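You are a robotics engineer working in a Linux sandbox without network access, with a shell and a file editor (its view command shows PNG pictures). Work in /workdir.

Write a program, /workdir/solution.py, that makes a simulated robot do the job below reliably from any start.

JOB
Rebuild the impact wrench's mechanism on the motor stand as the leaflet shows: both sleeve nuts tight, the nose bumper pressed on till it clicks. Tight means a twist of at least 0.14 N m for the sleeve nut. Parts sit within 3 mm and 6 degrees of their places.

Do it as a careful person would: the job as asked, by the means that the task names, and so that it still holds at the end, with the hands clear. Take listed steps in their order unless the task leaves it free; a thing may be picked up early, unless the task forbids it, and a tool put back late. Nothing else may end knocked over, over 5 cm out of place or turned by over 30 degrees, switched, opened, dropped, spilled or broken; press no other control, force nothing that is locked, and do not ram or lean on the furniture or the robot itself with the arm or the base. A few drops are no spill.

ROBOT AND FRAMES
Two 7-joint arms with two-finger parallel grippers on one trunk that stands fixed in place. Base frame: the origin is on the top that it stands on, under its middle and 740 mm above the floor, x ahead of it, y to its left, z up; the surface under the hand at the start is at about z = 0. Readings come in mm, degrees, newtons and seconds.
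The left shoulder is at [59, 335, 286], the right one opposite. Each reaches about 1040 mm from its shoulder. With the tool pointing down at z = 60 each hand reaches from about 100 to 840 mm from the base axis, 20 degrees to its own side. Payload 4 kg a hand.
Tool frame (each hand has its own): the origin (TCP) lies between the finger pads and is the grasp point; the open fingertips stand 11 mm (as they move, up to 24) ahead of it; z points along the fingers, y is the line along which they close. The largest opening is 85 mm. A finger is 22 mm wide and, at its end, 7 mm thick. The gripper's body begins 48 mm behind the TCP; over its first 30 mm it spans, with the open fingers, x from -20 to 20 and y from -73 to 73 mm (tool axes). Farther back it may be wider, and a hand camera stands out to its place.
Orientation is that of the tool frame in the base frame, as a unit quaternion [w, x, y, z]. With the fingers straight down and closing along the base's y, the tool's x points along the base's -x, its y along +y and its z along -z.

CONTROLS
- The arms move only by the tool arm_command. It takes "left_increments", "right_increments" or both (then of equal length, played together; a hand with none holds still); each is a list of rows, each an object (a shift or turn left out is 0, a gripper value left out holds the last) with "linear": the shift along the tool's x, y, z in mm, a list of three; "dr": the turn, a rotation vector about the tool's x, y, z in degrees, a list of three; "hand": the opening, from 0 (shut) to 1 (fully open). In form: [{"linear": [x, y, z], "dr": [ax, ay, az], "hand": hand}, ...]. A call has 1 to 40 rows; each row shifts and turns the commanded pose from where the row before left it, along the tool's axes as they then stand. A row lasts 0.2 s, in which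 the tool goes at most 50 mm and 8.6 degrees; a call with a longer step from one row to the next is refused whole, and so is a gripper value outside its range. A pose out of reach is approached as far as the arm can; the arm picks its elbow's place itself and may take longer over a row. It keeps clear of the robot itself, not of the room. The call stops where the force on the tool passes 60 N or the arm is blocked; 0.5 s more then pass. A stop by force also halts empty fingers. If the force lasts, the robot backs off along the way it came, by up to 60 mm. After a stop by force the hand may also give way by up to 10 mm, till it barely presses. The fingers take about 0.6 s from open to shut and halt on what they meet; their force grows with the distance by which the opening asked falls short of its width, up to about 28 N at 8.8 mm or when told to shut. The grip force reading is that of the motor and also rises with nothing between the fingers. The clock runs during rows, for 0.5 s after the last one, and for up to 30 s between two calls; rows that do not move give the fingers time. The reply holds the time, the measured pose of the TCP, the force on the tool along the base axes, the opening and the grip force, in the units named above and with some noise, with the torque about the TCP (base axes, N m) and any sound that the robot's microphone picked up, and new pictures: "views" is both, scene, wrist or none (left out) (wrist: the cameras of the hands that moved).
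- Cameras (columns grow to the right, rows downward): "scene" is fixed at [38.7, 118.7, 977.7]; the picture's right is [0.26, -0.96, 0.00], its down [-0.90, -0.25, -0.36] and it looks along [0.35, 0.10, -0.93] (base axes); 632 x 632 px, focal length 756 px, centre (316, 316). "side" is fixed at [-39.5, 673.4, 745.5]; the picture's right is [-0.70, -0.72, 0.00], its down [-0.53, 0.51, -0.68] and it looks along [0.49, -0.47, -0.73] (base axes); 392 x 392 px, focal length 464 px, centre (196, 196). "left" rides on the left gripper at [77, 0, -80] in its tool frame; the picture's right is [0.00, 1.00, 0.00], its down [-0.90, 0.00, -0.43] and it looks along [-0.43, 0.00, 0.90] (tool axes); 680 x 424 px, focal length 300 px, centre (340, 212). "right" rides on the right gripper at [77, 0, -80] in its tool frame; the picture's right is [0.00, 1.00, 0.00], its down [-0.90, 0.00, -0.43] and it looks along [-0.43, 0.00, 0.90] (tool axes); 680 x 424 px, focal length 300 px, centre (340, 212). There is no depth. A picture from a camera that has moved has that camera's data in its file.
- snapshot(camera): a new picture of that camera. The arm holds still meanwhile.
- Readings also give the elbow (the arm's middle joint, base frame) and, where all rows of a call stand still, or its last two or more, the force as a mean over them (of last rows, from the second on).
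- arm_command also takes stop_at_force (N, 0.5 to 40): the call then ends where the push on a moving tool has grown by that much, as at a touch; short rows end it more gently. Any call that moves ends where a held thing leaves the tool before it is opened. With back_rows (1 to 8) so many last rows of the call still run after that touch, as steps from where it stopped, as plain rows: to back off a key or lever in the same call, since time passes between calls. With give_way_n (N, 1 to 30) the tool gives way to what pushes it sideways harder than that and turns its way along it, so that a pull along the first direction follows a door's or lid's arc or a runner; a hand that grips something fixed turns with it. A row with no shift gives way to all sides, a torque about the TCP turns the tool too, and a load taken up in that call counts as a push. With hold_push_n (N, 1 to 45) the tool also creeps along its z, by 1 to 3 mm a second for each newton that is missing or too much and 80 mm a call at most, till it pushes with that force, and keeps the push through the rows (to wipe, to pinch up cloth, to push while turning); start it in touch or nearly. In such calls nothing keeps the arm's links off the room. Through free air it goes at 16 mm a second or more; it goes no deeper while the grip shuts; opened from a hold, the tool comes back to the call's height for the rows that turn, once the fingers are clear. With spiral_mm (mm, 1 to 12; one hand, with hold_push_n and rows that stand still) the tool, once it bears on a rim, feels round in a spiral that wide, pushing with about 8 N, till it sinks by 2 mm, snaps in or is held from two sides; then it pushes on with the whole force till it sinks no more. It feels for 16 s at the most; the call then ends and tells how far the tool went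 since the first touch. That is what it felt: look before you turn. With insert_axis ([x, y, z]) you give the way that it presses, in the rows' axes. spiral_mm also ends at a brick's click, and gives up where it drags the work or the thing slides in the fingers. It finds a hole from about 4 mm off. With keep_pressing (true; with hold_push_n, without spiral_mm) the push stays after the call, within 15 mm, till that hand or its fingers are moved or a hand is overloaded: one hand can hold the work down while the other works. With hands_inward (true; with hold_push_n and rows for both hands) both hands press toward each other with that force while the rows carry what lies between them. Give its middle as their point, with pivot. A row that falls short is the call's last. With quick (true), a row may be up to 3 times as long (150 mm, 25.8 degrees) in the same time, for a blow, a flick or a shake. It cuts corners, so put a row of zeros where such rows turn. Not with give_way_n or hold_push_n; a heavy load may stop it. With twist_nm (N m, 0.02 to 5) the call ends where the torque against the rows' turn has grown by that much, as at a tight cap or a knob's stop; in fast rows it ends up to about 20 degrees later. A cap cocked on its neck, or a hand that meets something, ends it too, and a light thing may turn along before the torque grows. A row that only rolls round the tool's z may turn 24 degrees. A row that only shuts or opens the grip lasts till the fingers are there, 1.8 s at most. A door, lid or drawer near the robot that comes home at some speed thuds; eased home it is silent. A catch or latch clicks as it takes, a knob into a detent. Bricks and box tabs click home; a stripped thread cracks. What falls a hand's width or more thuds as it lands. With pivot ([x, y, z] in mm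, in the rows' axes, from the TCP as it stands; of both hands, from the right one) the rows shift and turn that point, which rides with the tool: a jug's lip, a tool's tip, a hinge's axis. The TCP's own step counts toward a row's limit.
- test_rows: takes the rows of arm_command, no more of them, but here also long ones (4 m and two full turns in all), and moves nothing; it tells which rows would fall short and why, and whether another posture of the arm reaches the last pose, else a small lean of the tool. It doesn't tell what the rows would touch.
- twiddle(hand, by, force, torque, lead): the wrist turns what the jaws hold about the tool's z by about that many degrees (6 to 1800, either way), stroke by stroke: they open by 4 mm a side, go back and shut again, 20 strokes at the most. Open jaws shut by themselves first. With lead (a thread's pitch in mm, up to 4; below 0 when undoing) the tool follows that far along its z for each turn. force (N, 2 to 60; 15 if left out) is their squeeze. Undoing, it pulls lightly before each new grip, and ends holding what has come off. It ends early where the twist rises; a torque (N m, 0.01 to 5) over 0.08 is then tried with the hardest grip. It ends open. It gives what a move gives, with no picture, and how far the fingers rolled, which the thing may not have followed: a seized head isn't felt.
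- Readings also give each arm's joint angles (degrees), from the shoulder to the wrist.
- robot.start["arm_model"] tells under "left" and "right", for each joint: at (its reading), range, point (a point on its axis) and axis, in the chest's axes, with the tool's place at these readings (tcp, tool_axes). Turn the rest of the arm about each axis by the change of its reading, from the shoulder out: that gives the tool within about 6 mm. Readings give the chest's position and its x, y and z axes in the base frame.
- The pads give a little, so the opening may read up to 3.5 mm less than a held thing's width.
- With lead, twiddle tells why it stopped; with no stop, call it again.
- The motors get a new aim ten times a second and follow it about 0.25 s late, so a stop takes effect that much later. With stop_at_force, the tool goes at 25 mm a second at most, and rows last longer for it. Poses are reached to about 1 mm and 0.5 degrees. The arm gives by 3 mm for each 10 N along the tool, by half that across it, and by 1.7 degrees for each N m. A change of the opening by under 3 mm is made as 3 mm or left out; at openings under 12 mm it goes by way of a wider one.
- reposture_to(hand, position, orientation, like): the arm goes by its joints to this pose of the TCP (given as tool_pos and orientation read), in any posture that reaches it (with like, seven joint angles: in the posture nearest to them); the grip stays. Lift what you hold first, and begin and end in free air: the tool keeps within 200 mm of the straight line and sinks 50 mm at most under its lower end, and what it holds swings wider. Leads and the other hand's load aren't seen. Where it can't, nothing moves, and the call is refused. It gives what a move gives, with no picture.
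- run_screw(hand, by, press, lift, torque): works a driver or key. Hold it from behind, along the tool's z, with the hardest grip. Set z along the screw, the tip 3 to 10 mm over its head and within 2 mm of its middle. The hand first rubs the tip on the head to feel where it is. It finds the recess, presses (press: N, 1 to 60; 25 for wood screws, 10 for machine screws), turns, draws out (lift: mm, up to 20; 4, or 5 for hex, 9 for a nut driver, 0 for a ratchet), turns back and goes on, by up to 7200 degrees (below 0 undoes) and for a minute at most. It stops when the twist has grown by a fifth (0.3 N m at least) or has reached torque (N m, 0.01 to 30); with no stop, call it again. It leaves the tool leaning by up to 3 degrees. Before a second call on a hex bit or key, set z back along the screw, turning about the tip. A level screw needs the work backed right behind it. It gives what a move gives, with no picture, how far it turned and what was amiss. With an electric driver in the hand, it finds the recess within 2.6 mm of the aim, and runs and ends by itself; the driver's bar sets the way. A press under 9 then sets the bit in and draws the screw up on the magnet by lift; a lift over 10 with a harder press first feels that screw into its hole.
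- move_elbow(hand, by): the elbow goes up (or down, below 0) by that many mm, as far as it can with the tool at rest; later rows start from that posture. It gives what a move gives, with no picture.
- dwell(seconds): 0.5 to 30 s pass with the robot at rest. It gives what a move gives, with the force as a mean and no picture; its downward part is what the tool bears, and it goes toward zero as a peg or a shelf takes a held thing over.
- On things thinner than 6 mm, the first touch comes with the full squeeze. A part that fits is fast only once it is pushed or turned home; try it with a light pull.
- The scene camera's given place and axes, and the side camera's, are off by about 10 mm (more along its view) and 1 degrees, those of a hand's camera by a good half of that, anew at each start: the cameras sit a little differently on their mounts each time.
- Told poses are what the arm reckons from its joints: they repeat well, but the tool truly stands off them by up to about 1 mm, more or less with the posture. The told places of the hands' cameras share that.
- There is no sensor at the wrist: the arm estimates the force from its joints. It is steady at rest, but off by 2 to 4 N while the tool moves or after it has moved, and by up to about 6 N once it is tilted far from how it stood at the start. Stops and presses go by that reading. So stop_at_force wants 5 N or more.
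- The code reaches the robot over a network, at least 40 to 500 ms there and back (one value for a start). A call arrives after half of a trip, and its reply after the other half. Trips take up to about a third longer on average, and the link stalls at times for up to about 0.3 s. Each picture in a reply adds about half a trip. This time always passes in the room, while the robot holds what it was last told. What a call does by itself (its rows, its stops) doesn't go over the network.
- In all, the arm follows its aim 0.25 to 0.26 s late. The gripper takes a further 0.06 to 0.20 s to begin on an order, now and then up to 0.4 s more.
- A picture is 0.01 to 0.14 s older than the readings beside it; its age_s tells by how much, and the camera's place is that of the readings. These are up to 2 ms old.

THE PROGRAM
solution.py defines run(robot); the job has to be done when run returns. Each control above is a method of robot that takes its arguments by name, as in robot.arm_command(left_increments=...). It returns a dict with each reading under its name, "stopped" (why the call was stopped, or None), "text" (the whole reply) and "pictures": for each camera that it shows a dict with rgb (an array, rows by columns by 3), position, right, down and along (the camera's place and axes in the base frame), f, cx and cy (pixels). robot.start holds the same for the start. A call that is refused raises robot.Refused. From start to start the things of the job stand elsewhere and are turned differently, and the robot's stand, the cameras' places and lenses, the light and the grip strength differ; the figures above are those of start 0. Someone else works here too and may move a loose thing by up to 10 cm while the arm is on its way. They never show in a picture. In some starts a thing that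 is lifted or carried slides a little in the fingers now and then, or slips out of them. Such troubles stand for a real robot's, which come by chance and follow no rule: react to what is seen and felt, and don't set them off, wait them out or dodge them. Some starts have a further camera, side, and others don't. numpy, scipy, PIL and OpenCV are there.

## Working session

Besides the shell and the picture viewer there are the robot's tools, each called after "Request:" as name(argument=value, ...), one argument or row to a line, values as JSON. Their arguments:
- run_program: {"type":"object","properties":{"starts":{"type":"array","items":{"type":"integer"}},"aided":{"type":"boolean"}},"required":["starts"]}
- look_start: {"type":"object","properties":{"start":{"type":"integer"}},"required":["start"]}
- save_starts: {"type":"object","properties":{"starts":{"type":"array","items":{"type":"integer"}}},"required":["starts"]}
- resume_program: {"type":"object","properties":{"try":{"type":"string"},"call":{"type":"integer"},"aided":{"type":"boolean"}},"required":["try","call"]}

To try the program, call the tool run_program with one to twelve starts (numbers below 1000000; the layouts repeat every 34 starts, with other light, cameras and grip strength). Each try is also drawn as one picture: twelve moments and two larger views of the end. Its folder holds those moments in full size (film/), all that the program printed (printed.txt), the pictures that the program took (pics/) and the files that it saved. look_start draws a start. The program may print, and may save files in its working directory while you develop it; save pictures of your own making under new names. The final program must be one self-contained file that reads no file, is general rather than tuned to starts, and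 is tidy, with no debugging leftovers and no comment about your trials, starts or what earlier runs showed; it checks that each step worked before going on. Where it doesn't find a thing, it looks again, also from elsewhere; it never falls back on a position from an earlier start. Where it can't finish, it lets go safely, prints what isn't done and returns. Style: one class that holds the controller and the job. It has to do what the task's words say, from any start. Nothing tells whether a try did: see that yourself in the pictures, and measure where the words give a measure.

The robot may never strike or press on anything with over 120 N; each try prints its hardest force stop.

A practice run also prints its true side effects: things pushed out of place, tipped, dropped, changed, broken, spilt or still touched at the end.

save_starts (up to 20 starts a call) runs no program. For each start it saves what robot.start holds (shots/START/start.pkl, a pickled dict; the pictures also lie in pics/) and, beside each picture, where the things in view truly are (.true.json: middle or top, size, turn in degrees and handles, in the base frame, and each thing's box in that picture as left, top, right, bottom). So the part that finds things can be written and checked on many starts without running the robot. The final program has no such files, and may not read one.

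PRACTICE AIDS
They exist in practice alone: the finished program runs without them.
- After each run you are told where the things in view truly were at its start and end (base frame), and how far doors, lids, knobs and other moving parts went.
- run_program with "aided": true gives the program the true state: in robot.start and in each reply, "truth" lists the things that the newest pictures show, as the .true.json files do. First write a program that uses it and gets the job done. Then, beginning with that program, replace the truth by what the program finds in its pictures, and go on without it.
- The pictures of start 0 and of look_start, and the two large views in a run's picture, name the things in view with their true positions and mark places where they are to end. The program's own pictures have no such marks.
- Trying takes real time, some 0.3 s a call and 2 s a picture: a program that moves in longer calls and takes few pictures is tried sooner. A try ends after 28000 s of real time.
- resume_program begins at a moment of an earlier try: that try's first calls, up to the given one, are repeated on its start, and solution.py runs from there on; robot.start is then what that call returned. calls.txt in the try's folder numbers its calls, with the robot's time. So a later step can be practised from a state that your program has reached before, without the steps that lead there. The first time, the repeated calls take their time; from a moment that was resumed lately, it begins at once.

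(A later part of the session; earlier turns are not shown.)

```bash
cd /workdir; for s in 29 10; do echo == $s; grep -m1 ^board runs/020_start$s/log.txt; awk '/===== anvil/{p=1} p' runs/020_start$s/log.txt | grep -v "pic \|true" | awk '{print} /!!!/{n++} n>=2{exit}' | cut -c1-235; done
```

```text
== 29
board [315.48  64.2   -0.  ]
===== anvil
   > 672.7 l arm_com 4  [291.2  63.7 300.1] [-0.3  0.5  0.1 -0.1 -0.1  0.1] F [0.6, 1.3, -1.4] Tz -0.12 w 53.2 0.0 j [-109, -9, -150, 99, -5, 73, 146]  
   > 680.2 l repostu 0  [280.3 483.  380.1] [ 0.3 -0.2  0.1  0.2 -0.   0. ] F [0.2, 0.0, -0.4] Tz 0.04 w 53.2 0.1 j [-36, -6, 0, 99, 0, 87, 125]  
plan anvil right False pitch 130 pick 33 w 18 30 merit -19.9
   > 681.9 r arm_com 1  [ 280.6 -356.8  379.2] [ 0.   0.  -0.1  0.   0.   0. ] F [1.2, 1.2, 1.0] Tz 0.2 w 30.5 0.2 j [-4, -12, 2, 104, 1, 89, 96]  
travel [ 210.8  -301.5    81.02] 379 False
   > 684.2 r arm_com 8  [ 229.5 -317.1  379.6] [-0.4 -0.5  0.3 -0.2  0.1 -0. ] F [1.9, -1.6, 1.1] Tz 0.23 w 30.5 0.0 j [0, -3, -18, 101, 8, 105, 36]  
   > 685.5 r arm_com 3  [ 211.2 -301.4  379.8] [ 0.4  0.1  0.5 -0.3  0.   0.2] F [1.6, -1.2, 1.1] Tz 0.11 w 30.5 0.0 j [4, 2, -23, 101, 9, 110, 14]  
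   > 687.5 r arm_com 6  [ 210.6 -301.3  259.8] [-0.3  0.2 -0.2  0.  -0.1 -0.2] F [0.3, 0.7, 2.8] Tz 0.38 w 30.5 0.1 j [5, 9, -23, 117, 9, 87, 7]  
   > 690.3 r arm_com 7  [ 211.7 -301.5  122. ] [ 0.9  0.   1.2  0.2 -0.1 -0.2] F [1.8, 1.3, 2.3] Tz 0.3 w 30.5 0.0 j [10, 27, -21, 129, 16, 60, -4]  
   > 691.3 r arm_com 2  [ 210.9 -301.4   81.8] [ 0.1  0.1  0.8 -0.   0.  -0.2] F [1.9, 0.4, 0.4] Tz 0.28 w 30.5 0.1 j [12, 34, -18, 131, 19, 52, -8]  
sight anvil [-0.38  0.48 -0.03 -3.73 -2.5   1.56] 0.63 0.6
   > 692.9 r arm_com 3  [ 192.7 -312.6   49.7] [-0.  -1.   0.4  0.1  0.2 -0. ] F [0.6, 0.0, 0.1] Tz 0.3 w 30.5 0.1 j [19, 39, -15, 136, 26, 43, -19]  
   > 695.2 r arm_com 8 {'stop_at_force': 7} [ 184.8 -320.8   32.6] [ 0.2  0.   1.6  0.1  0.2 -0. ] F [1.7, -0.8, -1.0] Tz 0.14 w 30.5 0.0 j [20, 42, -13, 138, 29, 38, -21]  
   > 696.4 r arm_com 1  [ 184.8 -320.8   31.5] [0.2 0.  0.3 0.2 0.1 0.1] F [0.8, 0.5, 0.0] Tz 0.24 w 18.4 32.7 j [20, 42, -12, 138, 29, 38, -21]  
in hand [ 0.01 -0.06 -0.   -0.   -0.4  -0.22] 0.27
   > 697.9 r arm_com 3  [ 184.5 -320.9   52. ] [-0.1 -0.1  0.8  0.1  0.2 -0. ] F [0.8, -1.0, -2.2] Tz 0.03 w 18.4 32.4 j [19, 38, -14, 138, 27, 42, -19]  
travel [ 350.75 -245.41   63.47] 63 False
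   > 698.8 r arm_com 1  [ 184.2 -321.1   64. ] [-0.4 -0.3  0.5  0.1  0.1  0.1] F [3.0, 0.3, -2.1] Tz 0.06 w 18.4 32.6 j [18, 36, -16, 138, 25, 44, -17]  
   > 701.5 r arm_com 10  [ 303.6 -267.3   64.1] [ 0.3 -0.3  0.6  0.2 -0.2 -0.1] F [1.2, 0.5, -0.4] Tz 0.41 w 18.4 32.6 j [-4, 39, -13, 116, 0, 54, -16]  
   > 703.0 r arm_com 4  [ 350.6 -245.5   64.4] [-0.2 -0.1  0.9  0.  -0.1 -0. ] F [-0.3, 0.9, -1.9] Tz 0.42 w 18.4 32.8 j [-8, 45, -13, 105, -9, 62, -24]  
in hand [ 0.09 -0.16  0.04  0.   -0.03 -0.37] 0.43
  slid? [-0.56  0.16  0.   -0.06 26.63  0.29] 0.39 False
   > 704.1 r arm_com 1  [ 351.4 -245.3   56.5] [ 0.7  0.1  0.9 -0.3 -0.1 -0.2] F [0.2, -0.7, 0.5] Tz 0.45 w 18.4 32.8 j [-8, 46, -12, 105, -9, 61, -24]  
   > 707.3 r arm_com 13 {'stop_at_force': 7} [ 351.4 -245.1   43.5] [ 0.7  0.3  5.9 -0.1 -0.1 -0.1] F [-0.7, -1.4, 1.0] Tz 0.44 w 18.4 32.7 j [-8, 48, -12, 105, -9, 59, -24] stopped in row 12 (right hand): touch 
   > 708.4 r arm_com 1  [ 351.4 -245.1   43.5] [0. 0. 0. 0. 0. 0.] F [-0.7, -1.3, 1.0] Tz 0.44 w 25.1 0.0 j [-8, 48, -12, 105, -9, 59, -24]  
   > 710.0 r arm_com 5  [ 374.7 -257.3   80.3] [ 0.1 -0.4  0.1  0.   0.  -0. ] F [-0.9, -0.2, 0.6] Tz 0.2 w 25.1 0.1 j [-9, 45, -12, 100, -9, 67, -24]  
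plan anvil right False pitch 90 pick 4 w 18 30 merit 9.4
   > 712.1 r arm_com 1  [ 374.4 -257.3   80.3] [-0.2 -0.4  0.1  0.   0.  -0. ] F [-0.9, 0.0, 0.4] Tz 0.25 w 30.5 0.0 j [-9, 45, -12, 100, -9, 68, -24]  
travel [ 327.62 -233.73  102.66] 103 True
   > 713.0 r arm_com 1  [ 374.6 -257.   102.7] [-0.  -0.   0.  -0.  -0.1  0.1] F [-2.4, 0.4, 0.4] Tz 0.21 w 30.5 0.1 j [-9, 42, -12, 100, -9, 70, -24]  
   > 715.3 r arm_com 8  [ 361.1 -251.2  102.5] [-0.1 -0.9 -0.2 -0.2  0.1  0.1] F [0.3, -0.4, 1.8] Tz 0.32 w 30.5 0.0 j [-15, 36, -26, 110, 2, 57, 14]  
   > 717.1 r arm_com 6  [ 350.9 -245.3  102. ] [-0.2  0.1 -0.7 -0.1  0.1  0.2] F [-0.4, -1.1, 1.5] Tz 0.2 w 30.5 0.0 j [-19, 33, -36, 118, 11, 48, 40]  
   > 718.8 r arm_com 5  [ 342.9 -241.8  102.7] [ 0.2 -0.6  0.   0.2  0.2  0.1] F [1.2, -0.1, 0.0] Tz 0.12 w 30.5 0.0 j [-22, 31, -46, 123, 22, 42, 57]  
   > 720.4 r arm_com 5  [ 334.4 -237.3  102.7] [ 0.  -0.2  0.   0.2 -0.3  0.3] F [1.0, 1.0, 0.2] Tz 0.22 w 30.5 0.1 j [-22, 28, -51, 130, 35, 38, 72]  
   > 721.9 r arm_com 4  [ 327.3 -233.6  103.3] [-0.3  0.2  0.6  0.1 -0.   0.1] F [1.3, -1.9, 2.2] Tz 0.28 w 30.5 0.0 j [-19, 27, -55, 134, 45, 36, 83]  
   > 724.2 r move_el 0 {'by': 100} [ 327.6 -233.6  103.1] [-0.   0.1  0.4  0.1  0.1 -0. ] F [2.0, 0.7, 0.9] Tz 0.23 w 30.5 0.1 j [12, 17, -13, 135, 15, 27, 115]  
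sight anvil [ 0.55  1.31  0.81 -1.59 -2.14  1.01] 0.69 0.65
   > 725.8 r arm_com 3  [ 327.9 -232.6   63.6] [-0.8  0.3  0.2  0.1 -0.1 -0.1] F [0.7, 0.9, 2.1] Tz 0.33 w 30.5 0.1 j [25, 24, -1, 139, 27, 15, 102]  
   > 728.0 r arm_com 8 {'stop_at_force': 7} [ 330.7 -233.9   40.6] [-0.3  0.4 -1.  -0.1 -0.2 -0. ] F [2.2, 1.3, 3.5] Tz 0.3 w 30.5 0.0 j [29, 28, 4, 140, 30, 9, 100]  
   > 729.3 r arm_com 1  [ 330.5 -234.    40.5] [-0.5  0.3 -1.  -0.  -0.1 -0. ] F [1.9, 1.6, 3.4] Tz 0.29 w 18.1 32.7 j [29, 28, 4, 140, 30, 9, 99]  
in hand [ 0.47 -0.25  0.06  0.   -0.16  0.25] 0.33
   > 730.8 r arm_com 3  [ 330.7 -234.4   61.5] [-0.3 -0.2  0.1  0.1 -0.1  0. ] F [1.3, -0.5, -0.4] Tz 0.07 w 18.1 32.4 j [25, 24, -1, 139, 28, 15, 102]  
travel [ 489.57 -427.06   62.43] 202 True
   > 732.9 r arm_com 5  [ 330.8 -233.9  202.6] [-0.1  0.4  0.2 -0.  -0.  -0.1] F [0.3, -0.5, -0.5] Tz 0.13 w 18.1 32.9 j [11, 3, -15, 126, 9, 48, 122]  
   > 735.7 r arm_com 11  [ 370.7 -282.1  202.3] [ 0.1  0.3 -0.2 -0.1  0.   0.2] F [1.8, -0.6, 2.2] Tz 0.24 w 18.1 32.7 j [21, 16, -1, 111, 15, 65, 54]  
   > 739.2 r arm_com 14  [ 420.9 -342.8  201.9] [-0.2  1.  -0.5 -0.2  0.3 -0.1] F [2.1, 0.6, 0.9] Tz 0.21 w 18.1 32.4 j [32, 35, 22, 93, 15, 82, -22]  
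   > 743.6 r arm_com 19  [ 489.6 -427.1  201.8] [ 0.  -0.  -0.6 -0.1 -0.1 -0.2] F [-0.1, -0.3, 1.5] Tz 0.14 w 18.1 32.8 j [37, 71, 61, 68, 4, 98, -112]  
   > 745.0 r move_el 0 {'by': 100} [ 486.8 -424.8  202.8] [-2.8  2.3  0.4  0.1 -0.   0.1] F [2.9, -0.2, 0.6] Tz 0.12 w 18.1 32.6 j [35, 67, 51, 68, 11, 98, -119] stopped (right hand): the arm was blocked (forearm on something outside) 
   > 746.0 r arm_com 8  [ 486.8 -425.   191.7] [ -2.8   2.1 129.3   0.1   0.   -0.1] F [1.9, 0.1, -1.3] Tz 0.07 w 18.1 32.5 j [34, 68, 50, 68, 10, 98, -120] stopped in row 2 (right hand): the arm was blocked 
!!! stopped in row 2 (right hand): the arm was blocked; the commanded pose is now the measured one 
travel [ 489.57 -427.06   72.43] 192 False
   > 747.4 r arm_com 1  [ 486.1 -424.3  191.7] [-3.5  2.8  0.   0.2  0.2 -0.3] F [2.4, 0.0, -0.9] Tz 0.01 w 18.1 32.9 j [34, 68, 50, 68, 10, 98, -119] stopped in row 1 (right hand): the arm was blocked (forearm on something outside) 
!!! stopped in row 1 (right hand): the arm was blocked (forearm on something outside); the commanded pose is now the measured one 
== 10
board [ 365.75 -135.83   -0.  ]
===== anvil
   > 662.8 l arm_com 4  [ 380.4 -134.5  299.8] [-0.1  0.4 -0.2  0.2 -0.   0. ] F [0.5, 1.3, -0.9] Tz -0.08 w 53.2 0.1 j [63, 37, 17, 57, -10, 88, -127]  
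   > 674.5 l repostu 0  [279.8 330.1 379.7] [-0.2  0.1 -0.3 -0.2 -0.3  0. ] F [1.2, 0.6, -0.8] Tz -0.13 w 53.2 0.1 j [1, -13, 1, 105, 0, 88, 90]  
travel [ 295.51 -527.05  154.71] 380 False
   > 676.4 r arm_com 6  [ 294.7 -527.5  380.3] [-0.8 -0.4  0.3  0.1  0.1  0. ] F [-0.5, 0.3, -0.6] Tz -0.04 w 85.1 0.0 j [-5, -2, 34, 95, 1, 87, 154]  
   > 677.3 r move_el 0 {'by': 100} [ 295.  -527.4  380.3] [-0.4 -0.3  0.3 -0.2 -0.  -0.1] F [-0.3, 0.6, -0.5] Tz -0.05 w 85.1 0.0 j [-5, -2, 34, 95, 1, 87, 154]  
   > 680.4 r arm_com 12  [ 294.9 -527.5  154.5] [-0.6 -0.4 -0.2 -0.   0.2 -0.1] F [0.5, 0.5, 0.6] Tz -0.08 w 85.1 0.1 j [-10, 14, 36, 126, -12, 44, 169]  
travel [ 330.23 -530.09  154.71] 155 False
   > 683.0 r arm_com 8  [ 330.  -530.6  154.8] [-0.2 -0.5  0.1 -0.1 -0.1  0. ] F [-1.2, 0.4, -1.2] Tz -0.04 w 85.1 0.1 j [1, 20, 49, 121, -20, 47, 115]  
   > 684.2 r move_el 0 {'by': 100} [ 329.8 -530.5  154.5] [-0.4 -0.3 -0.2 -0.1 -0.   0.1] F [-0.8, 0.2, -0.8] Tz -0.04 w 85.1 0.0 j [-6, 18, 39, 121, -16, 46, 110]  
travel [ 307.54 -552.86  158.46] 158 False
   > 685.4 r arm_com 1  [ 330.  -530.6  159. ] [-0.2 -0.4  0.5 -0.2 -0.1  0.2] F [-0.7, 0.0, -1.1] Tz -0.19 w 85.1 0.1 j [-5, 18, 39, 120, -16, 46, 109]  
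   > 689.4 r arm_com 17  [ 307.5 -552.8  159. ] [-0.1  0.1  0.5 -0.  -0.1 -0.2] F [-0.4, 1.1, -1.7] Tz -0.11 w 85.1 0.0 j [28, 20, 79, 134, -31, 31, 9]  
   > 691.1 r move_el 0 {'by': 100} [ 307.5 -553.4  158.9] [-0.1 -0.5  0.4 -0.1 -0.  -0. ] F [-0.3, 1.5, -2.1] Tz -0.09 w 85.1 0.1 j [18, 13, 63, 134, -14, 27, -10]  
travel [ 313.9  -553.41  158.46] 159 False
   > 694.0 r arm_com 10  [ 314.  -553.4  159.5] [ 0.1  0.   0.9  0.  -0.2  0.1] F [0.6, -0.3, 0.0] Tz -0.2 w 85.1 0.0 j [26, 35, 79, 122, -26, 49, -59]  
   > 696.3 r move_el 0 {'by': 100} [ 313.7 -554.1  158.7] [-0.2 -0.7  0.  -0.  -0.1  0.1] F [-0.2, 0.1, 0.7] Tz -0.18 w 85.1 0.1 j [4, 20, 41, 121, 3, 44, -92]  
  not anvil [ 315.6 -528.1   10. ] 95 0.37
  not anvil [ 332.7 -537.6    9.9] 96 0.24
  not anvil [ 319.4 -529.2   24.5] 0 0.24
  not anvil [ 338.9 -527.5   10.2] 97 0.24
  not anvil [ 331.9 -525.9   29.1] 16 0.22
travel [ 208.06 -593.84  154.71] 179 False
   > 702.7 r arm_com 1  [ 313.5 -553.6  178.6] [-0.4 -0.1 -0.1  0.  -0.2  0.2] F [-1.5, 0.4, -2.2] Tz -0.04 w 85.1 0.1 j [6, 17, 43, 119, 4, 47, -93]  
   > 706.1 r arm_com 14  [ 207.3 -593.7  178.8] [-0.8  0.2  0.1  0.1 -0.1  0.1] F [0.3, 0.1, -0.3] Tz -0.18 w 85.1 0.1 j [-10, 15, 62, 124, -17, 50, -133]  
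   > 707.5 r move_el 0 {'by': 100} [ 207.6 -594.1  179.1] [-0.4 -0.3  0.4 -0.   0.   0.1] F [-0.1, 0.0, -0.2] Tz -0.17 w 85.1 0.1 j [-20, 12, 49, 124, -12, 49, -139]  
   > 708.6 r arm_com 2  [ 208.  -594.   155.1] [-0.1 -0.1  0.4  0.   0.1  0.1] F [-1.0, -0.3, 1.0] Tz -0.04 w 85.1 0.0 j [-22, 15, 47, 126, -16, 44, -135]  
travel [ 271.41 -564.13  208.88] 209 True
   > 709.9 r arm_com 2  [ 207.7 -593.4  208.8] [-0.4  0.5 -0.1 -0.  -0.1  0.1] F [-1.6, -0.2, -1.2] Tz -0.2 w 85.1 0.0 j [-16, 8, 50, 121, -7, 54, -144]  
   > 714.5 r arm_com 20  [ 245.1 -576.3  209. ] [-0.2  0.1  0.1 -0.1  0.2 -0.1] F [-2.2, 0.3, 0.0] Tz -0.07 w 85.1 0.0 j [-28, 7, 28, 119, -4, 54, 2]  
   > 718.0 r arm_com 14  [ 271.5 -564.1  209. ] [ 0.1  0.1  0.1 -0.2  0.   0. ] F [-2.0, -0.7, -0.9] Tz -0.09 w 85.1 0.1 j [-36, 8, 13, 118, -2, 54, 105]  
travel [ 231.39 -610.17  158.46] 209 False
   > 721.7 r arm_com 14  [ 230.9 -609.9  209.3] [-0.5  0.3  0.4  0.1  0.1 -0.2] F [-0.7, 1.2, -1.6] Tz -0.17 w 85.1 0.0 j [-41, 1, 26, 128, -13, 39, 41]  
   > 723.1 r arm_com 3  [ 230.9 -610.5  158.7] [-0.5 -0.3  0.2  0.2  0.2  0. ] F [-1.4, 1.2, -0.3] Tz -0.05 w 85.1 0.1 j [-44, 8, 25, 134, -24, 29, 53]  
travel [ 205.03 -628.55  154.71] 178 False
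   > 724.2 r arm_com 1  [ 231.3 -610.4  178.6] [-0.1 -0.2  0.1 -0.1  0.1  0.1] F [-0.6, 1.0, -1.0] Tz -0.18 w 85.1 0.1 j [-42, 5, 26, 132, -19, 32, 48]  
   > 728.2 r arm_com 17  [ 205.  -628.6  178.4] [-0.  -0.  -0.1 -0.   0.2 -0. ] F [0.5, 1.7, -0.8] Tz -0.04 w 85.1 0.1 j [-25, 16, 49, 120, -16, 51, -73]  
   > 729.8 r move_el 0 {'by': 100} [ 204.9 -628.9  178.6] [-0.1 -0.3  0.1 -0.1  0.1 -0.2] F [-0.3, 1.2, -1.4] Tz -0.08 w 85.1 0.0 j [-38, 14, 32, 119, -9, 49, -80]  
   > 730.8 r arm_com 2  [ 204.3 -628.2  154.8] [-0.7  0.4  0.1 -0.1  0.1 -0. ] F [0.2, -0.3, 0.5] Tz -0.1 w 85.1 0.1 j [-39, 17, 31, 122, -12, 45, -78]  
  not anvil [ 315.9 -528.    10.3] 94 0.32
  not anvil [ 305.6 -544.2   24.5] 0 0.24
  not anvil [ 322.1 -532.8   24.5] 0 0.23
  not anvil [ 311.1 -534.5   24.5] 0 0.23
travel [ 427.78 -585.08  154.71] 175 True
   > 736.7 r arm_com 1  [ 205.1 -628.6  174.9] [ 0.1 -0.1  0.2 -0.2 -0.1 -0.2] F [-0.5, 0.1, -1.3] Tz -0.2 w 85.1 0.1 j [-38, 14, 32, 120, -10, 48, -80]  
   > 741.3 r arm_com 20  [ 336.2 -602.9  174.9] [ 0.2  0.1  0.2  0.   0.1 -0.1] F [-0.4, -0.9, 0.0] Tz -0.19 w 85.1 0.1 j [-50, 20, -7, 109, 3, 51, 45]  
   > 744.7 r arm_com 14  [ 428.  -585.5  174.3] [ 0.2 -0.4 -0.4 -0.3  0.   0.2] F [-1.4, 0.0, -0.3] Tz -0.06 w 85.1 0.1 j [-57, 31, -34, 97, 20, 58, 132]  
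   > 745.9 r move_el 0 {'by': 100} [ 427.7 -585.7  174.6] [-0.1 -0.6 -0.1 -0.2  0.  -0. ] F [-1.0, 0.2, -0.4] Tz -0.04 w 85.1 0.0 j [-54, 30, -29, 97, 17, 57, 134]  
   > 746.7 r arm_com 1  [ 428.1 -585.5  154.8] [ 0.3 -0.4  0.1 -0.3  0.   0. ] F [-0.9, -0.2, -0.8] Tz 0.01 w 85.1 0.1 j [-54, 32, -28, 99, 18, 54, 133]  
travel [ 462.5  -588.11  154.71] 155 False
   > 749.2 r arm_com 8  [ 462.5 -589.   154.5] [-0.  -0.9 -0.2  0.2  0.1 -0.3] F [0.1, 0.9, -0.2] Tz 0.04 w 85.1 0.1 j [-41, 33, -12, 93, 8, 56, 81]  
travel [ 477.22 -619.7   154.71] 155 False
   > 751.7 r arm_com 8  [ 477.  -620.7  154.3] [-0.2 -1.  -0.4 -0.2  0.  -0.4] F [-0.4, 0.3, -1.1] Tz -0.13 w 85.1 0.0 j [-32, 35, 4, 87, -2, 58, 32]  
travel [ 410.92 -631.39  154.71] 155 False
   > 756.4 r arm_com 19  [ 411.2 -632.   155. ] [ 0.3 -0.6  0.3  0.1 -0.3 -0.4] F [-0.6, -0.1, -0.6] Tz -0.1 w 85.1 0.0 j [-12, 35, 45, 98, -28, 59, -89]  
   > 757.9 r move_el 0 {'by': 100} [ 411.3 -632.4  155.2] [ 0.3 -0.9  0.5  0.  -0.2 -0.1] F [-0.9, -0.2, -1.1] Tz -0.01 w 85.1 0.0 j [-22, 31, 29, 97, -18, 56, -98]  
  not anvil [ 315.8 -527.7   10.7] 96 0.37
   > 764.5 r arm_com 4  [ 410.9 -631.6  271. ] [-0.1 -0.   0.5 -0.1 -0.2  0. ] F [-0.2, 0.4, -0.6] Tz -0.02 w 85.1 0.0 j [-20, 24, 32, 86, -13, 74, -102]  
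   > 778.0 r repostu 0  [ 494.9 -290.3  300.4] [-0.1 -0.3 -0.1 -0.1  0.2  0. ] F [0.3, -1.0, -1.4] Tz -0.14 w 85.1 0.0 j [2, 22, -3, 81, -1, 82, 151]  
   > 780.0 r repostu 0  [ 474.8 -170.2  290.1] [-0.2 -0.2 -0.4 -0.3 -0.2  0. ] F [-0.2, -0.7, 0.0] Tz -0.25 w 85.1 0.1 j [19, 25, 1, 79, -4, 84, 153]  
   > 781.9 r repostu 0  [455.  -30.1 280.9] [-0.  -0.1  0.4 -0.1 -0.2 -0.1] F [-0.3, -1.5, -1.5] Tz -0.16 w 85.1 0.1 j [33, 38, -3, 58, -2, 98, 164]  
   > 787.3 r repostu 0  [354.9  30.2 280.6] [-0.1  0.2  0.1 -0.2 -0.1 -0. ] F [0.4, -1.3, 0.6] Tz -0.24 w 85.1 0.0 j [37, 15, 2, 100, -27, 57, 78]  
   > 794.3 r repostu 0  [275.2 -49.9 270.8] [ 0.2  0.1  0.3 -0.1  0.1  0.2] F [0.5, -1.1, -0.9] Tz 0.04 w 85.1 0.1 j [58, -3, -3, 120, 14, 46, -39]  
   > 797.6 r repostu 0  [ 274.9 -100.1  270.7] [-0.1 -0.1  0.2  0.3 -0.2  0.1] F [-0.6, 1.3, -1.0] Tz -0.1 w 85.1 0.1 j [55, 2, -3, 114, 13, 63, -84]  
   > 802.0 r repostu 0  [ 324.9 -230.1  280.7] [-0.1 -0.1  0.2 -0.1 -0.1 -0.1] F [0.2, 1.1, -1.6] Tz 0.03 w 85.1 0.1 j [35, -2, 14, 113, 1, 68, -16]  
   > 805.4 r repostu 0  [ 325.  -300.1  280.4] [-0.  -0.1 -0.1 -0.  -0.   0. ] F [0.0, 0.5, -1.0] Tz -0.2 w 85.1 0.1 j [30, -1, 20, 113, 3, 72, 30]  
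   > 808.0 r repostu 0  [ 365.3 -325.5  280.3] [ 0.3 -0.5 -0.2  0.   0.1 -0.1] F [-2.7, 0.8, -1.0] Tz -0.06 w 85.1 0.0 j [19, 6, 5, 108, 14, 73, 61]  
   > 811.9 r repostu 0  [ 425.2 -324.9  280.7] [ 0.2  0.1  0.2 -0.1  0.2 -0. ] F [-0.5, 0.3, -1.2] Tz -0.11 w 85.1 0.1 j [1, 9, -1, 102, 2, 69, 117]  
< truncated lines 128-175 >
...4.2] [-0.5  0.  -0.5 -0.2 -0.2  0.1] F [-0.9, -0.9, -1.4] Tz -0.13 w 85.1 0.1 j [-46, 10, 2, 123, 0, 46, 134]  
   > 936.1 r arm_com 1  [ 263.9 -554.7  154.8] [-0.6  0.   0.1  0.  -0.  -0.1] F [-0.6, -0.4, 0.0] Tz -0.16 w 85.1 0.1 j [-46, 13, 2, 125, -1, 42, 134]  
travel [ 256.25 -585.78  158.46] 178 False
   > 937.3 r arm_com 1  [ 264.1 -555.   178.7] [-0.4 -0.3  0.2 -0.1 -0.1 -0.1] F [-0.7, -0.6, -1.2] Tz -0.21 w 85.1 0.1 j [-46, 10, 2, 123, 0, 47, 133]  
   > 941.3 r arm_com 17  [ 255.5 -586.2  178.1] [-0.8 -0.4 -0.4  0.2  0.1 -0.2] F [-1.6, 1.4, -0.8] Tz -0.29 w 85.1 0.0 j [-42, 4, 18, 133, -15, 31, 36]  
   > 942.2 r arm_com 1  [ 256.1 -586.5  158.6] [-0.2 -0.7  0.1  0.2  0.1  0. ] F [-1.5, 0.0, 0.6] Tz -0.07 w 85.1 0.0 j [-43, 7, 17, 135, -19, 26, 41]  
travel [ 206.5  -615.08  208.88] 209 False
   > 943.5 r arm_com 2  [ 255.2 -585.9  208.7] [-1.1 -0.  -0.2  0.   0.   0. ] F [-0.9, 0.8, -1.1] Tz -0.17 w 85.1 0.0 j [-40, 0, 18, 129, -10, 37, 31]  
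   > 947.5 r arm_com 17  [ 206.2 -615.2  208.9] [-0.3 -0.1  0.  -0.1 -0.  -0.2] F [0.4, 0.1, 0.5] Tz -0.21 w 85.1 0.0 j [-36, 9, 31, 118, -6, 54, -85]  
   > 948.4 r move_el 0 {'by': 100} [ 206.5 -614.7  208.8] [ 0.   0.4 -0.1 -0.2 -0.  -0. ] F [0.2, 0.4, 0.4] Tz -0.17 w 85.1 0.0 j [-36, 9, 30, 118, -6, 54, -85]  
  not anvil [ 315.5 -528.4   10.5] 94 0.32
travel [ 467.61 -509.69  154.71] 209 True
   > 958.0 r arm_com 20  [ 359.9 -553.4  208.5] [-0.2 -0.3 -0.4 -0.1  0.1 -0.1] F [-1.0, 0.6, 0.5] Tz -0.14 w 85.1 0.0 j [-37, 15, 0, 108, 0, 56, 40]  
   > 961.5 r arm_com 14  [ 468.1 -510.4  208.3] [ 0.5 -0.7 -0.6  0.   0.   0. ] F [-1.7, 0.4, -0.3] Tz -0.13 w 85.1 0.0 j [-43, 27, -28, 94, 14, 62, 126]  
   > 962.7 r arm_com 3  [ 468.3 -510.   154.4] [ 0.7 -0.3 -0.3  0.   0.  -0.2] F [-0.7, -0.2, 0.3] Tz -0.05 w 85.1 0.1 j [-42, 31, -26, 99, 16, 54, 124]  
travel [ 502.33 -512.72  154.71] 155 False
   > 965.2 r arm_com 8  [ 502.3 -512.7  154.9] [-0.1  0.   0.2 -0.3  0.3 -0.2] F [-1.5, 0.1, -0.5] Tz -0.02 w 85.1 0.1 j [-29, 32, -10, 93, 7, 56, 71]  
travel [ 510.89 -561.26  154.71] 155 False
   > 968.5 r arm_com 12  [ 511.  -562.1  153.9] [ 0.1 -0.8 -0.8 -0.  -0.1 -0.3] F [-1.0, -0.1, 0.1] Tz -0.03 w 85.1 0.3 j [-19, 35, 13, 88, -9, 58, 0]  
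travel [ 462.35 -569.82  154.71] 155 False
   > 971.7 r arm_com 12  [ 461.6 -569.9  154.5] [-0.8 -0.1 -0.2 -0.1 -0.1 -0.1] F [0.5, -0.3, -0.6] Tz -0.19 w 85.1 0.1 j [-7, 34, 37, 97, -23, 58, -73]  
   > 973.7 r move_el 0 {'by': 100} [ 461.9 -570.2  154.7] [-0.4 -0.4  0.  -0.1 -0.   0. ] F [-0.8, -0.4, 0.1] Tz -0.08 w 85.1 0.1 j [-26, 30, 7, 96, -4, 54, -90]  
   > 980.0 r arm_com 4  [ 461.9 -570.2  270.4] [-0.4 -0.3 -0.1 -0.1 -0.   0. ] F [0.3, 0.4, -1.5] Tz -0.09 w 85.1 0.0 j [-25, 23, 8, 84, -3, 73, -91]  
   > 992.8 r repostu 0  [ 459.7 -265.2  310. ] [-0.3 -0.2 -0.5 -0.1 -0.1  0. ] F [0.1, -1.3, -0.2] Tz -0.13 w 85.1 0.0 j [4, 17, -4, 86, -2, 81, 147]  
   > 994.5 r repostu 0  [ 439.8 -144.6  300.5] [-0.2  0.4  0.   0.1 -0.3 -0.1] F [0.0, -1.7, 0.3] Tz -0.21 w 85.1 0.0 j [21, 21, -2, 82, -4, 83, 147]  
   > 996.5 r repostu 0  [419.7  -5.  289.9] [-0.3  0.  -0.6 -0.  -0.1 -0.1] F [0.2, -0.7, -0.4] Tz -0.08 w 85.1 0.0 j [40, 36, 1, 60, -5, 98, 161]  
   > 1002.2 r repostu 0  [320.4  54.7 290.2] [ 0.4 -0.3 -0.3  0.2 -0.1  0. ] F [0.6, -1.7, 0.7] Tz -0.05 w 85.1 0.0 j [42, 13, 1, 101, -26, 55, 71]  
   > 1009.3 r repostu 0  [239.9 -25.1 280.5] [-0.1 -0.1  0.  -0.2  0.  -0. ] F [0.3, -0.5, -1.8] Tz -0.01 w 85.1 0.0 j [67, -2, -4, 117, 16, 50, -49]  
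   > 1012.5 r repostu 0  [240.1 -74.7 280.7] [0.1 0.3 0.2 0.2 0.1 0.2] F [-0.4, 0.9, -1.1] Tz -0.11 w 85.1 0.0 j [64, 2, -3, 111, 13, 66, -91]  
   > 1017.0 r repostu 0  [ 290.  -205.6  290.4] [-0.  -0.6 -0.1  0.2 -0.1 -0.2] F [-0.8, 0.4, -0.3] Tz -0.01 w 85.1 0.0 j [33, -5, 5, 114, 0, 70, -24]  
   > 1020.3 r repostu 0  [ 290.  -274.8  290.6] [-0.   0.2  0.1 -0.   0.   0.2] F [-0.4, 0.0, -0.2] Tz -0.14 w 85.1 0.1 j [17, -5, 1, 114, 2, 75, 24]  
   > 1023.0 r repostu 0  [ 330.3 -300.1  290.5] [ 0.3 -0.1  0.  -0.1 -0.   0.3] F [-1.1, 1.3, -1.1] Tz -0.08 w 85.1 0.0 j [20, 2, -1, 110, 13, 76, 55]  
   > 1026.9 r repostu 0  [ 389.9 -300.   290.6] [-0.1  0.   0.1  0.  -0.1 -0.2] F [-1.2, 0.5, -0.3] Tz -0.07 w 85.1 0.1 j [10, 4, 3, 106, 2, 70, 113]  
   > 1030.3 r repostu 0  [370.3 -95.  290.7] [0.3 0.  0.2 0.1 0.1 0.1] F [-0.3, -1.4, 0.5] Tz -0.14 w 85.1 0.0 j [20, 4, -5, 109, -20, 57, 65]  
   > 1033.0 r repostu 0  [ 320.  -254.9  280.6] [-0.   0.1  0.1  0.  -0.   0.1] F [1.6, -0.6, 0.0] Tz -0.25 w 85.1 0.1 j [8, -3, 5, 116, -13, 68, 98]  
   > 1034.1 r arm_com 1  [ 319.9 -255.1  300.2] [-0.1 -0.1  0.2 -0.1 -0.1  0.1] F [0.6, -0.6, -0.8] Tz -0.22 w 85.1 0.0 j [8, -4, 5, 114, -12, 72, 96]  
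   > 1036.8 r repostu 0  [ 279.6 -520.6  379.8] [-0.4 -0.6 -0.2  0.  -0.2 -0. ] F [-1.3, 0.1, -0.8] Tz -0.18 w 85.1 0.0 j [-38, -3, 3, 96, 0, 87, 131]  
   > 1040.5 l repostu 0  [460.  264.9 310.5] [ 0.  -0.1  0.  -0.1 -0.1 -0.2] F [-1.5, 1.4, -0.1] Tz 0.01 w 53.2 0.1 j [5, 17, -2, 86, -2, 81, 148]  
   > 1042.3 l repostu 0  [439.5 144.8 300.2] [-0.5 -0.2 -0.3  0.1  0.1  0.2] F [-0.3, 2.6, 0.3] Tz 0.01 w 53.2 0.0 j [21, 21, -2, 82, -4, 83, 147]  
   > 1044.3 l repostu 0  [419.7   4.8 290. ] [-0.3 -0.2 -0.5  0.2  0.   0.1] F [0.0, 0.9, -0.7] Tz 0.04 w 53.2 0.0 j [40, 36, 1, 61, -5, 98, 161]  
   > 1050.0 l repostu 0  [319.7 -55.1 290.6] [-0.3 -0.1  0.1  0.1 -0.2 -0.1] F [0.2, 1.4, -1.0] Tz -0.19 w 53.2 0.1 j [44, 13, 2, 101, -26, 55, 71]  
   > 1057.1 l repostu 0  [240.   24.7 280.4] [ 0.  -0.3 -0.1 -0.1  0.1 -0. ] F [-0.1, -0.6, -1.5] Tz -0.09 w 53.2 0.1 j [67, -2, -3, 118, 16, 50, -49]  
   > 1060.3 l repostu 0  [239.8  74.8 280.6] [-0.2 -0.2  0.1 -0.1 -0.1  0. ] F [-0.4, 0.2, -1.3] Tz -0.15 w 53.2 0.1 j [64, 2, -3, 112, 13, 66, -92]  
   > 1064.8 l repostu 0  [289.4 205.2 290.4] [-0.6  0.2 -0.1 -0.1 -0.1 -0.2] F [-0.9, -0.8, -1.2] Tz -0.1 w 53.2 0.1 j [34, -5, 5, 115, 0, 70, -24]  
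   > 1068.3 l repostu 0  [290.  275.1 290.2] [ 0.   0.1 -0.3 -0.3  0.2  0.2] F [-0.2, -1.1, 0.2] Tz -0.17 w 53.2 0.2 j [18, -5, 2, 115, 2, 75, 23]  
   > 1071.0 l repostu 0  [330.  300.2 290.3] [ 0.   0.2 -0.2  0.1  0.1 -0. ] F [-0.1, 0.5, -0.7] Tz 0.01 w 53.2 0.0 j [21, 2, 0, 110, 13, 76, 55]  
   > 1075.0 l repostu 0  [389.5 300.2 290.7] [-0.5  0.2  0.2 -0.  -0.1 -0.1] F [-2.1, 0.2, -0.3] Tz 0.05 w 53.2 0.1 j [11, 4, 4, 106, 2, 69, 113]  
   > 1078.5 l repostu 0  [369.4  94.8 291. ] [-0.6 -0.2  0.5 -0.  -0.1  0.2] F [0.5, 1.4, -1.3] Tz -0.23 w 53.2 0.1 j [21, 4, -3, 109, -19, 56, 65]  
   > 1081.2 l repostu 0  [320.1 255.1 280.5] [ 0.1  0.1  0.   0.1 -0.1  0.1] F [0.4, 0.4, -0.9] Tz -0.22 w 53.2 0.0 j [9, -3, 6, 117, -12, 68, 97]  
found sleeve nut [ 357.6 -345.9   55. ] 0 1.31
found bronze bushing [ 150.7 -174.     5.5] 0 1.27
found sleeve nut [ 357.6 -276.    55. ] 0 1.16
found nose bumper [ 210.9 -314.    12.3] 20 1.02
found hammer case [ 449.6 -282.8   60. ] 0 0.98
  not anvil [ 327.6 -540.8    9.5] 95 0.22
   > 1112.2 l arm_com 1  [319.8 255.3 300.3] [-0.2  0.3  0.3  0.2 -0.1  0. ] F [-0.6, -0.3, -0.3] Tz -0.28 w 53.2 0.0 j [9, -5, 6, 114, -12, 72, 96]  
   > 1113.9 l repostu 0  [279.9 329.9 380.6] [-0.1 -0.1  0.6 -0.2 -0.3  0.1] F [0.2, -0.9, -2.1] Tz -0.37 w 53.2 0.0 j [0, -13, 0, 104, 0, 89, 90]  
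travel [ 297.19 -527.88  154.71] 379 False
   > 1115.4 r arm_com 4  [ 297.1 -527.8  380.3] [-0.1  0.1  0.8  0.   0.3  0.2] F [-0.8, 0.6, -1.2] Tz -0.06 w 85.1 0.1 j [-36, -1, 4, 94, 0, 87, 155]  
   > 1118.4 r arm_com 12  [ 296.7 -527.2  154.9] [-0.5  0.7  0.2  0.   0.3  0. ] F [0.4, -0.5, 0.2] Tz -0.12 w 85.1 0.1 j [-36, 13, 4, 124, -1, 43, 156]  
travel [ 331.91 -530.91  154.71] 155 False
   > 1120.9 r arm_com 8  [ 331.7 -530.   155.2] [-0.2  0.9  0.5  0.2  0.4  0. ] F [-0.4, 0.3, -1.0] Tz -0.32 w 85.1 0.1 j [-25, 17, 14, 120, -6, 45, 98]  
travel [ 309.23 -553.68  158.46] 158 False
   > 1122.0 r arm_com 1  [ 331.8 -530.2  159.8] [-0.1  0.6  1.3  0.2  0.3  0. ] F [0.2, -0.1, -1.6] Tz -0.29 w 85.1 0.1 j [-25, 16, 14, 119, -6, 46, 98]  
   > 1126.0 r arm_com 17  [ 308.9 -553.2  159.5] [-0.3  0.5  1.   0.1 -0.4 -0.3] F [-0.6, 0.6, -0.4] Tz 0.01 w 85.1 0.1 j [4, 10, 46, 133, -3, 26, -23]  
   > 1127.0 r move_el 0 {'by': 100} [ 308.8 -553.4  159.2] [-0.4  0.3  0.6  0.2 -0.2 -0.1] F [-0.8, 0.8, -0.5] Tz -0.01 w 85.1 0.1 j [4, 10, 46, 133, -3, 26, -23]  
travel [ 315.58 -554.24  158.46] 159 False
   > 1129.9 r arm_com 10  [ 315.3 -554.3  159.9] [-0.3 -0.   1.3 -0.2 -0.2 -0.2] F [1.0, 1.6, -0.6] Tz -0.21 w 85.1 0.0 j [18, 26, 63, 121, -12, 45, -76]  
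   > 1132.1 r move_el 0 {'by': 100} [ 314.8 -554.3  159.2] [-0.8 -0.   0.4 -0.1 -0.  -0.1] F [0.6, 1.5, 0.1] Tz -0.14 w 85.1 0.1 j [-9, 18, 24, 120, 11, 45, -102]  
found anvil [ 315.7 -528.2   10.1] 95 0.36
plan anvil right False pitch 120 pick 25 w 18 30 merit -20.9
   > 1139.7 r arm_com 1  [ 314.8 -554.2  159.1] [-0.7  0.1  0.3 -0.  -0.1 -0.1] F [0.7, 1.4, 0.1] Tz -0.15 w 30.4 0.0 j [-9, 18, 24, 120, 11, 45, -102]  
travel [ 336.86 -503.84   83.93] 159 False
   > 1144.3 r arm_com 20  [ 333.6 -512.3  159.6] [ 0.3 -0.   0.8  0.2  0.2 -0.1] F [-2.0, 0.5, -0.2] Tz -0.11 w 30.4 0.1 j [-21, 22, -9, 116, 28, 57, 14]  
   > 1145.7 r arm_com 4  [ 336.7 -503.1  159.4] [-0.2  0.8  0.6  0.1  0.2 -0. ] F [0.8, -0.3, 0.0] Tz -0.22 w 30.4 0.1 j [-23, 24, -15, 115, 31, 60, 38]  
   > 1147.2 r arm_com 4  [ 336.2 -504.    84. ] [-0.7 -0.1  0.1 -0.   0.1 -0.1] F [0.7, 1.0, 1.2] Tz -0.11 w 30.4 0.0 j [-20, 33, -11, 120, 38, 49, 28]  
sight anvil [ 0.12 -0.83  0.29  4.43  3.85  0.1 ] 0.51 0.5
   > 1148.7 r arm_com 3  [ 329.4 -520.2   49.4] [-0.3  0.2 -0.1  0.2 -0.1  0.3] F [0.4, 1.6, 1.6] Tz -0.14 w 30.4 0.0 j [-27, 40, -12, 115, 35, 49, 38]  
   > 1150.9 r arm_com 8 {'stop_at_force': 7} [ 322.1 -524.8   30.1] [ 0.3  0.4  0.6  0.  -0.2  0.3] F [0.0, 1.7, 0.9] Tz 0.09 w 30.4 0.0 j [-27, 42, -11, 117, 37, 46, 36]  
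   > 1152.0 r arm_com 1  [ 321.9 -524.8   30. ] [ 0.   0.3  0.5  0.  -0.1  0.3] F [-0.1, 1.4, 0.9] Tz 0.08 w 18.4 34.2 j [-27, 42, -11, 117, 37, 46, 36]  
in hand [-0.38  0.25  0.2   0.   -0.1   0.12] 0.18
   > 1153.5 r arm_com 3  [ 321.6 -525.    50.6] [-0.3  0.1  1.   0.2 -0.2  0.2] F [0.4, 1.6, -2.7] Tz -0.15 w 18.4 34.9 j [-28, 39, -12, 116, 35, 48, 38]  
travel [ 347.78 -441.91   61.56] 62 False
   > 1154.4 r arm_com 1  [ 321.2 -524.3   61.7] [-0.6  0.8  0.1  0.2 -0.   0.2] F [0.2, 0.7, -1.8] Tz -0.14 w 18.4 34.9 j [-28, 38, -13, 116, 34, 50, 39]  
   > 1157.2 r arm_com 11  [ 347.9 -441.7   62. ] [ 0.1  0.2  0.4 -0.  -0.2  0. ] F [0.0, -2.3, -0.9] Tz -0.49 w 18.1 35.2 j [-23, 41, -6, 107, 6, 58, -1]  
in hand [ 0.31  0.08  0.5   0.   -0.89  0.2 ] 0.28
  slid? [ 0.91 -0.33  1.73 -0.01 -2.64 -0.39] 0.35 False
   > 1158.3 r arm_com 1  [ 347.1 -441.7   53.9] [-0.4  0.1  0.   0.1  0.1 -0. ] F [1.0, -1.6, -0.6] Tz -0.41 w 18.1 34.7 j [-24, 41, -6, 108, 6, 56, -1]  
   > 1161.1 r arm_com 13 {'stop_at_force': 7} [ 347.2 -441.8   43.9] [-0.3  0.   8.   0.1 -0.1 -0. ] F [0.9, -1.1, 2.3] Tz -0.32 w 18.1 35.4 j [-23, 42, -6, 108, 6, 55, -1] stopped in row 10 (right hand): touch 
   > 1162.1 r arm_com 1  [ 347.2 -441.8   43.9] [0. 0. 0. 0. 0. 0.] F [0.9, -1.1, 2.0] Tz -0.32 w 25.3 0.0 j [-23, 42, -6, 108, 6, 55, -1]  
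   > 1163.7 r arm_com 5  [ 365.9 -446.7   84.8] [ 0.5  0.2  0.1 -0.   0.  -0. ] F [0.2, -0.5, -0.5] Tz -0.55 w 25.3 0.2 j [-23, 39, -6, 103, 5, 63, 0]  
plan anvil right False pitch 90 pick 4 w 18 30 merit 9.2
   > 1165.2 r arm_com 1  [ 365.8 -446.6   84.9] [ 0.3  0.2  0.2 -0.   0.  -0. ] F [0.3, -0.4, -0.6] Tz -0.55 w 30.4 0.1 j [-23, 39, -6, 103, 5, 63, 0]  
travel [ 326.62 -436.35  102.66] 103 True
   > 1166.1 r arm_com 1  [ 366.  -446.7  102.4] [ 0.5  0.1 -0.3 -0.  -0.  -0. ] F [0.4, -1.0, -0.4] Tz -0.38 w 30.4 0.0 j [-23, 37, -6, 102, 5, 66, 0]  
   > 1170.7 r arm_com 20  [ 336.7 -438.8  102.7] [-0.   0.3  0.   0.1 -0.2 -0. ] F [-0.2, 0.1, 0.3] Tz -0.21 w 30.4 0.1 j [3, 22, 32, 128, -18, 37, -107]  
   > 1172.8 r arm_com 7  [ 326.7 -436.1  102.6] [ 0.1  0.3 -0.1 -0.4  0.5 -0.3] F [-0.1, -1.0, -1.1] Tz -0.14 w 30.4 0.0 j [12, 19, 42, 137, -29, 28, -142]  
   > 1174.2 r move_el 0 {'by': 100} [ 326.9 -435.8  102.9] [ 0.3  0.5  0.2 -0.4  0.4 -0.1] F [-0.7, -0.3, -0.9] Tz -0.09 w 30.4 0.0 j [-1, 17, 26, 136, -18, 25, -155]  
sight anvil [-0.33  0.35 -0.39  4.25 -0.44 -0.65] 0.6 0.62
   > 1175.7 r arm_com 3  [ 328.6 -440.    65.1] [-0.1  0.   0.5 -0.1  0.1  0. ] F [-0.6, 0.3, -0.7] Tz -0.11 w 30.4 0.1 j [-18, 24, 13, 136, -32, 21, -136]  
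   > 1178.0 r arm_com 8 {'stop_at_force': 7} [ 330.  -438.3   42.1] [-0.4  0.2 -0.7 -0.1  0.1  0. ] F [-0.9, 0.4, 1.0] Tz -0.13 w 30.4 0.0 j [-22, 29, 7, 137, -37, 15, -132]  
   > 1179.3 r arm_com 1  [ 329.9 -438.3   42.3] [-0.5  0.2 -0.4 -0.1  0.1  0. ] F [-0.9, 0.1, 0.9] Tz -0.13 w 18.1 34.5 j [-22, 29, 7, 137, -37, 15, -132]  
in hand [ 0.1  -0.37 -0.28  0.   -0.28  0.68] 0.34
   > 1180.8 r arm_com 3  [ 330.3 -437.9   62.4] [-0.   0.6 -0.3 -0.1  0.1  0.1] F [-0.8, -0.6, -2.8] Tz -0.2 w 18.1 35.3 j [-18, 25, 13, 136, -33, 20, -135]  
travel [ 491.59 -548.49   62.67] 203 False
   > 1182.5 r arm_com 5  [ 330.7 -438.3  202.8] [ 0.4  0.1  0.1 -0.1  0.1 -0. ] F [0.1, 0.3, -3.2] Tz -0.22 w 18.1 35.0 j [-3, 4, 27, 125, -10, 50, -160]  
   > 1185.5 r arm_com 12  [ 445.3 -515.2  202.4] [ 1.1  0.9 -0.3 -0.   0.2  0.1] F [-0.3, 2.9, -2.2] Tz 0.01 w 18.1 35.1 j [9, 44, 21, 82, 23, 86, -150]  
   > 1187.2 r arm_com 5  [ 491.6 -548.5  201.8] [-0.   0.  -0.9 -0.2  0.1 -0.1] F [-1.2, 2.5, -1.7] Tz 0.12 w 18.1 34.3 j [8, 63, 21, 61, 33, 104, -130]  
   > 1189.2 r arm_com 7  [ 491.8 -548.2   61.7] [ 0.2  0.3 -1.  -0.1 -0.1 -0.1] F [-1.0, 1.7, -0.3] Tz 0.19 w 18.1 34.9 j [7, 76, 19, 58, 29, 96, -138]  
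in hand [ 0.02 -0.01  0.17 -0.    0.4  -0.07] 0.31
  slid? [-0.55 -0.02 -0.05 -0.   -0.7  -0.1 ] 0.28 False
   > 1190.4 r arm_com 1  [ 491.7 -548.2   54.2] [ 0.2  0.4 -0.6  0.2  0.1 -0.1] F [-0.6, 1.6, -0.7] Tz 0.05 w 18.1 34.5 j [6, 77, 19, 58, 29, 96, -138]  
   > 1193.4 r arm_com 12 {'stop_at_force': 7} [ 491.8 -548.5   42.3] [ 0.3  0.1  5.5 -0.   0.3 -0.2] F [-0.5, 1.5, 1.0] Tz 0.04 w 18.1 34.5 j [6, 78, 19, 57, 28, 96, -139] stopped in row 12 (right hand): touch 
   > 1194.9 r arm_com 1  [ 491.8 -548.5   42.3] [0. 0. 0. 0. 0. 0.] F [-0.5, 1.5, 0.8] Tz 0.06 w 25.3 0.0 j [6, 78, 19, 57, 28, 96, -139]  
   > 1196.3 r arm_com 5  [ 499.3 -536.3   49.2] [-22.2 -17.1  -9.8  -0.    0.4  -0.2] F [0.1, 1.4, -0.2] Tz 0.01 w 25.3 0.1 j [7, 79, 19, 54, 28, 98, -138] stopped in row 4 (right hand): the arm was blocked (forearm on something outsid
!!! stopped in row 4 (right hand): the arm was blocked (forearm on something outside); the commanded pose is now the measured one 
   > 1198.2 r arm_com 6  [ 485.5 -534.7   52.3] [-43.8 -27.6 -13.4  -0.2   0.6  -0.4] F [1.5, 0.8, 2.0] Tz -0.06 w 25.6 0.9 j [8, 77, 20, 58, 27, 97, -139] stopped in row 2 (right hand): the arm was blocked (forearm on something outsid
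!!! stopped in row 2 (right hand): the arm was blocked (forearm on something outside); the commanded pose is now the measured one 
```

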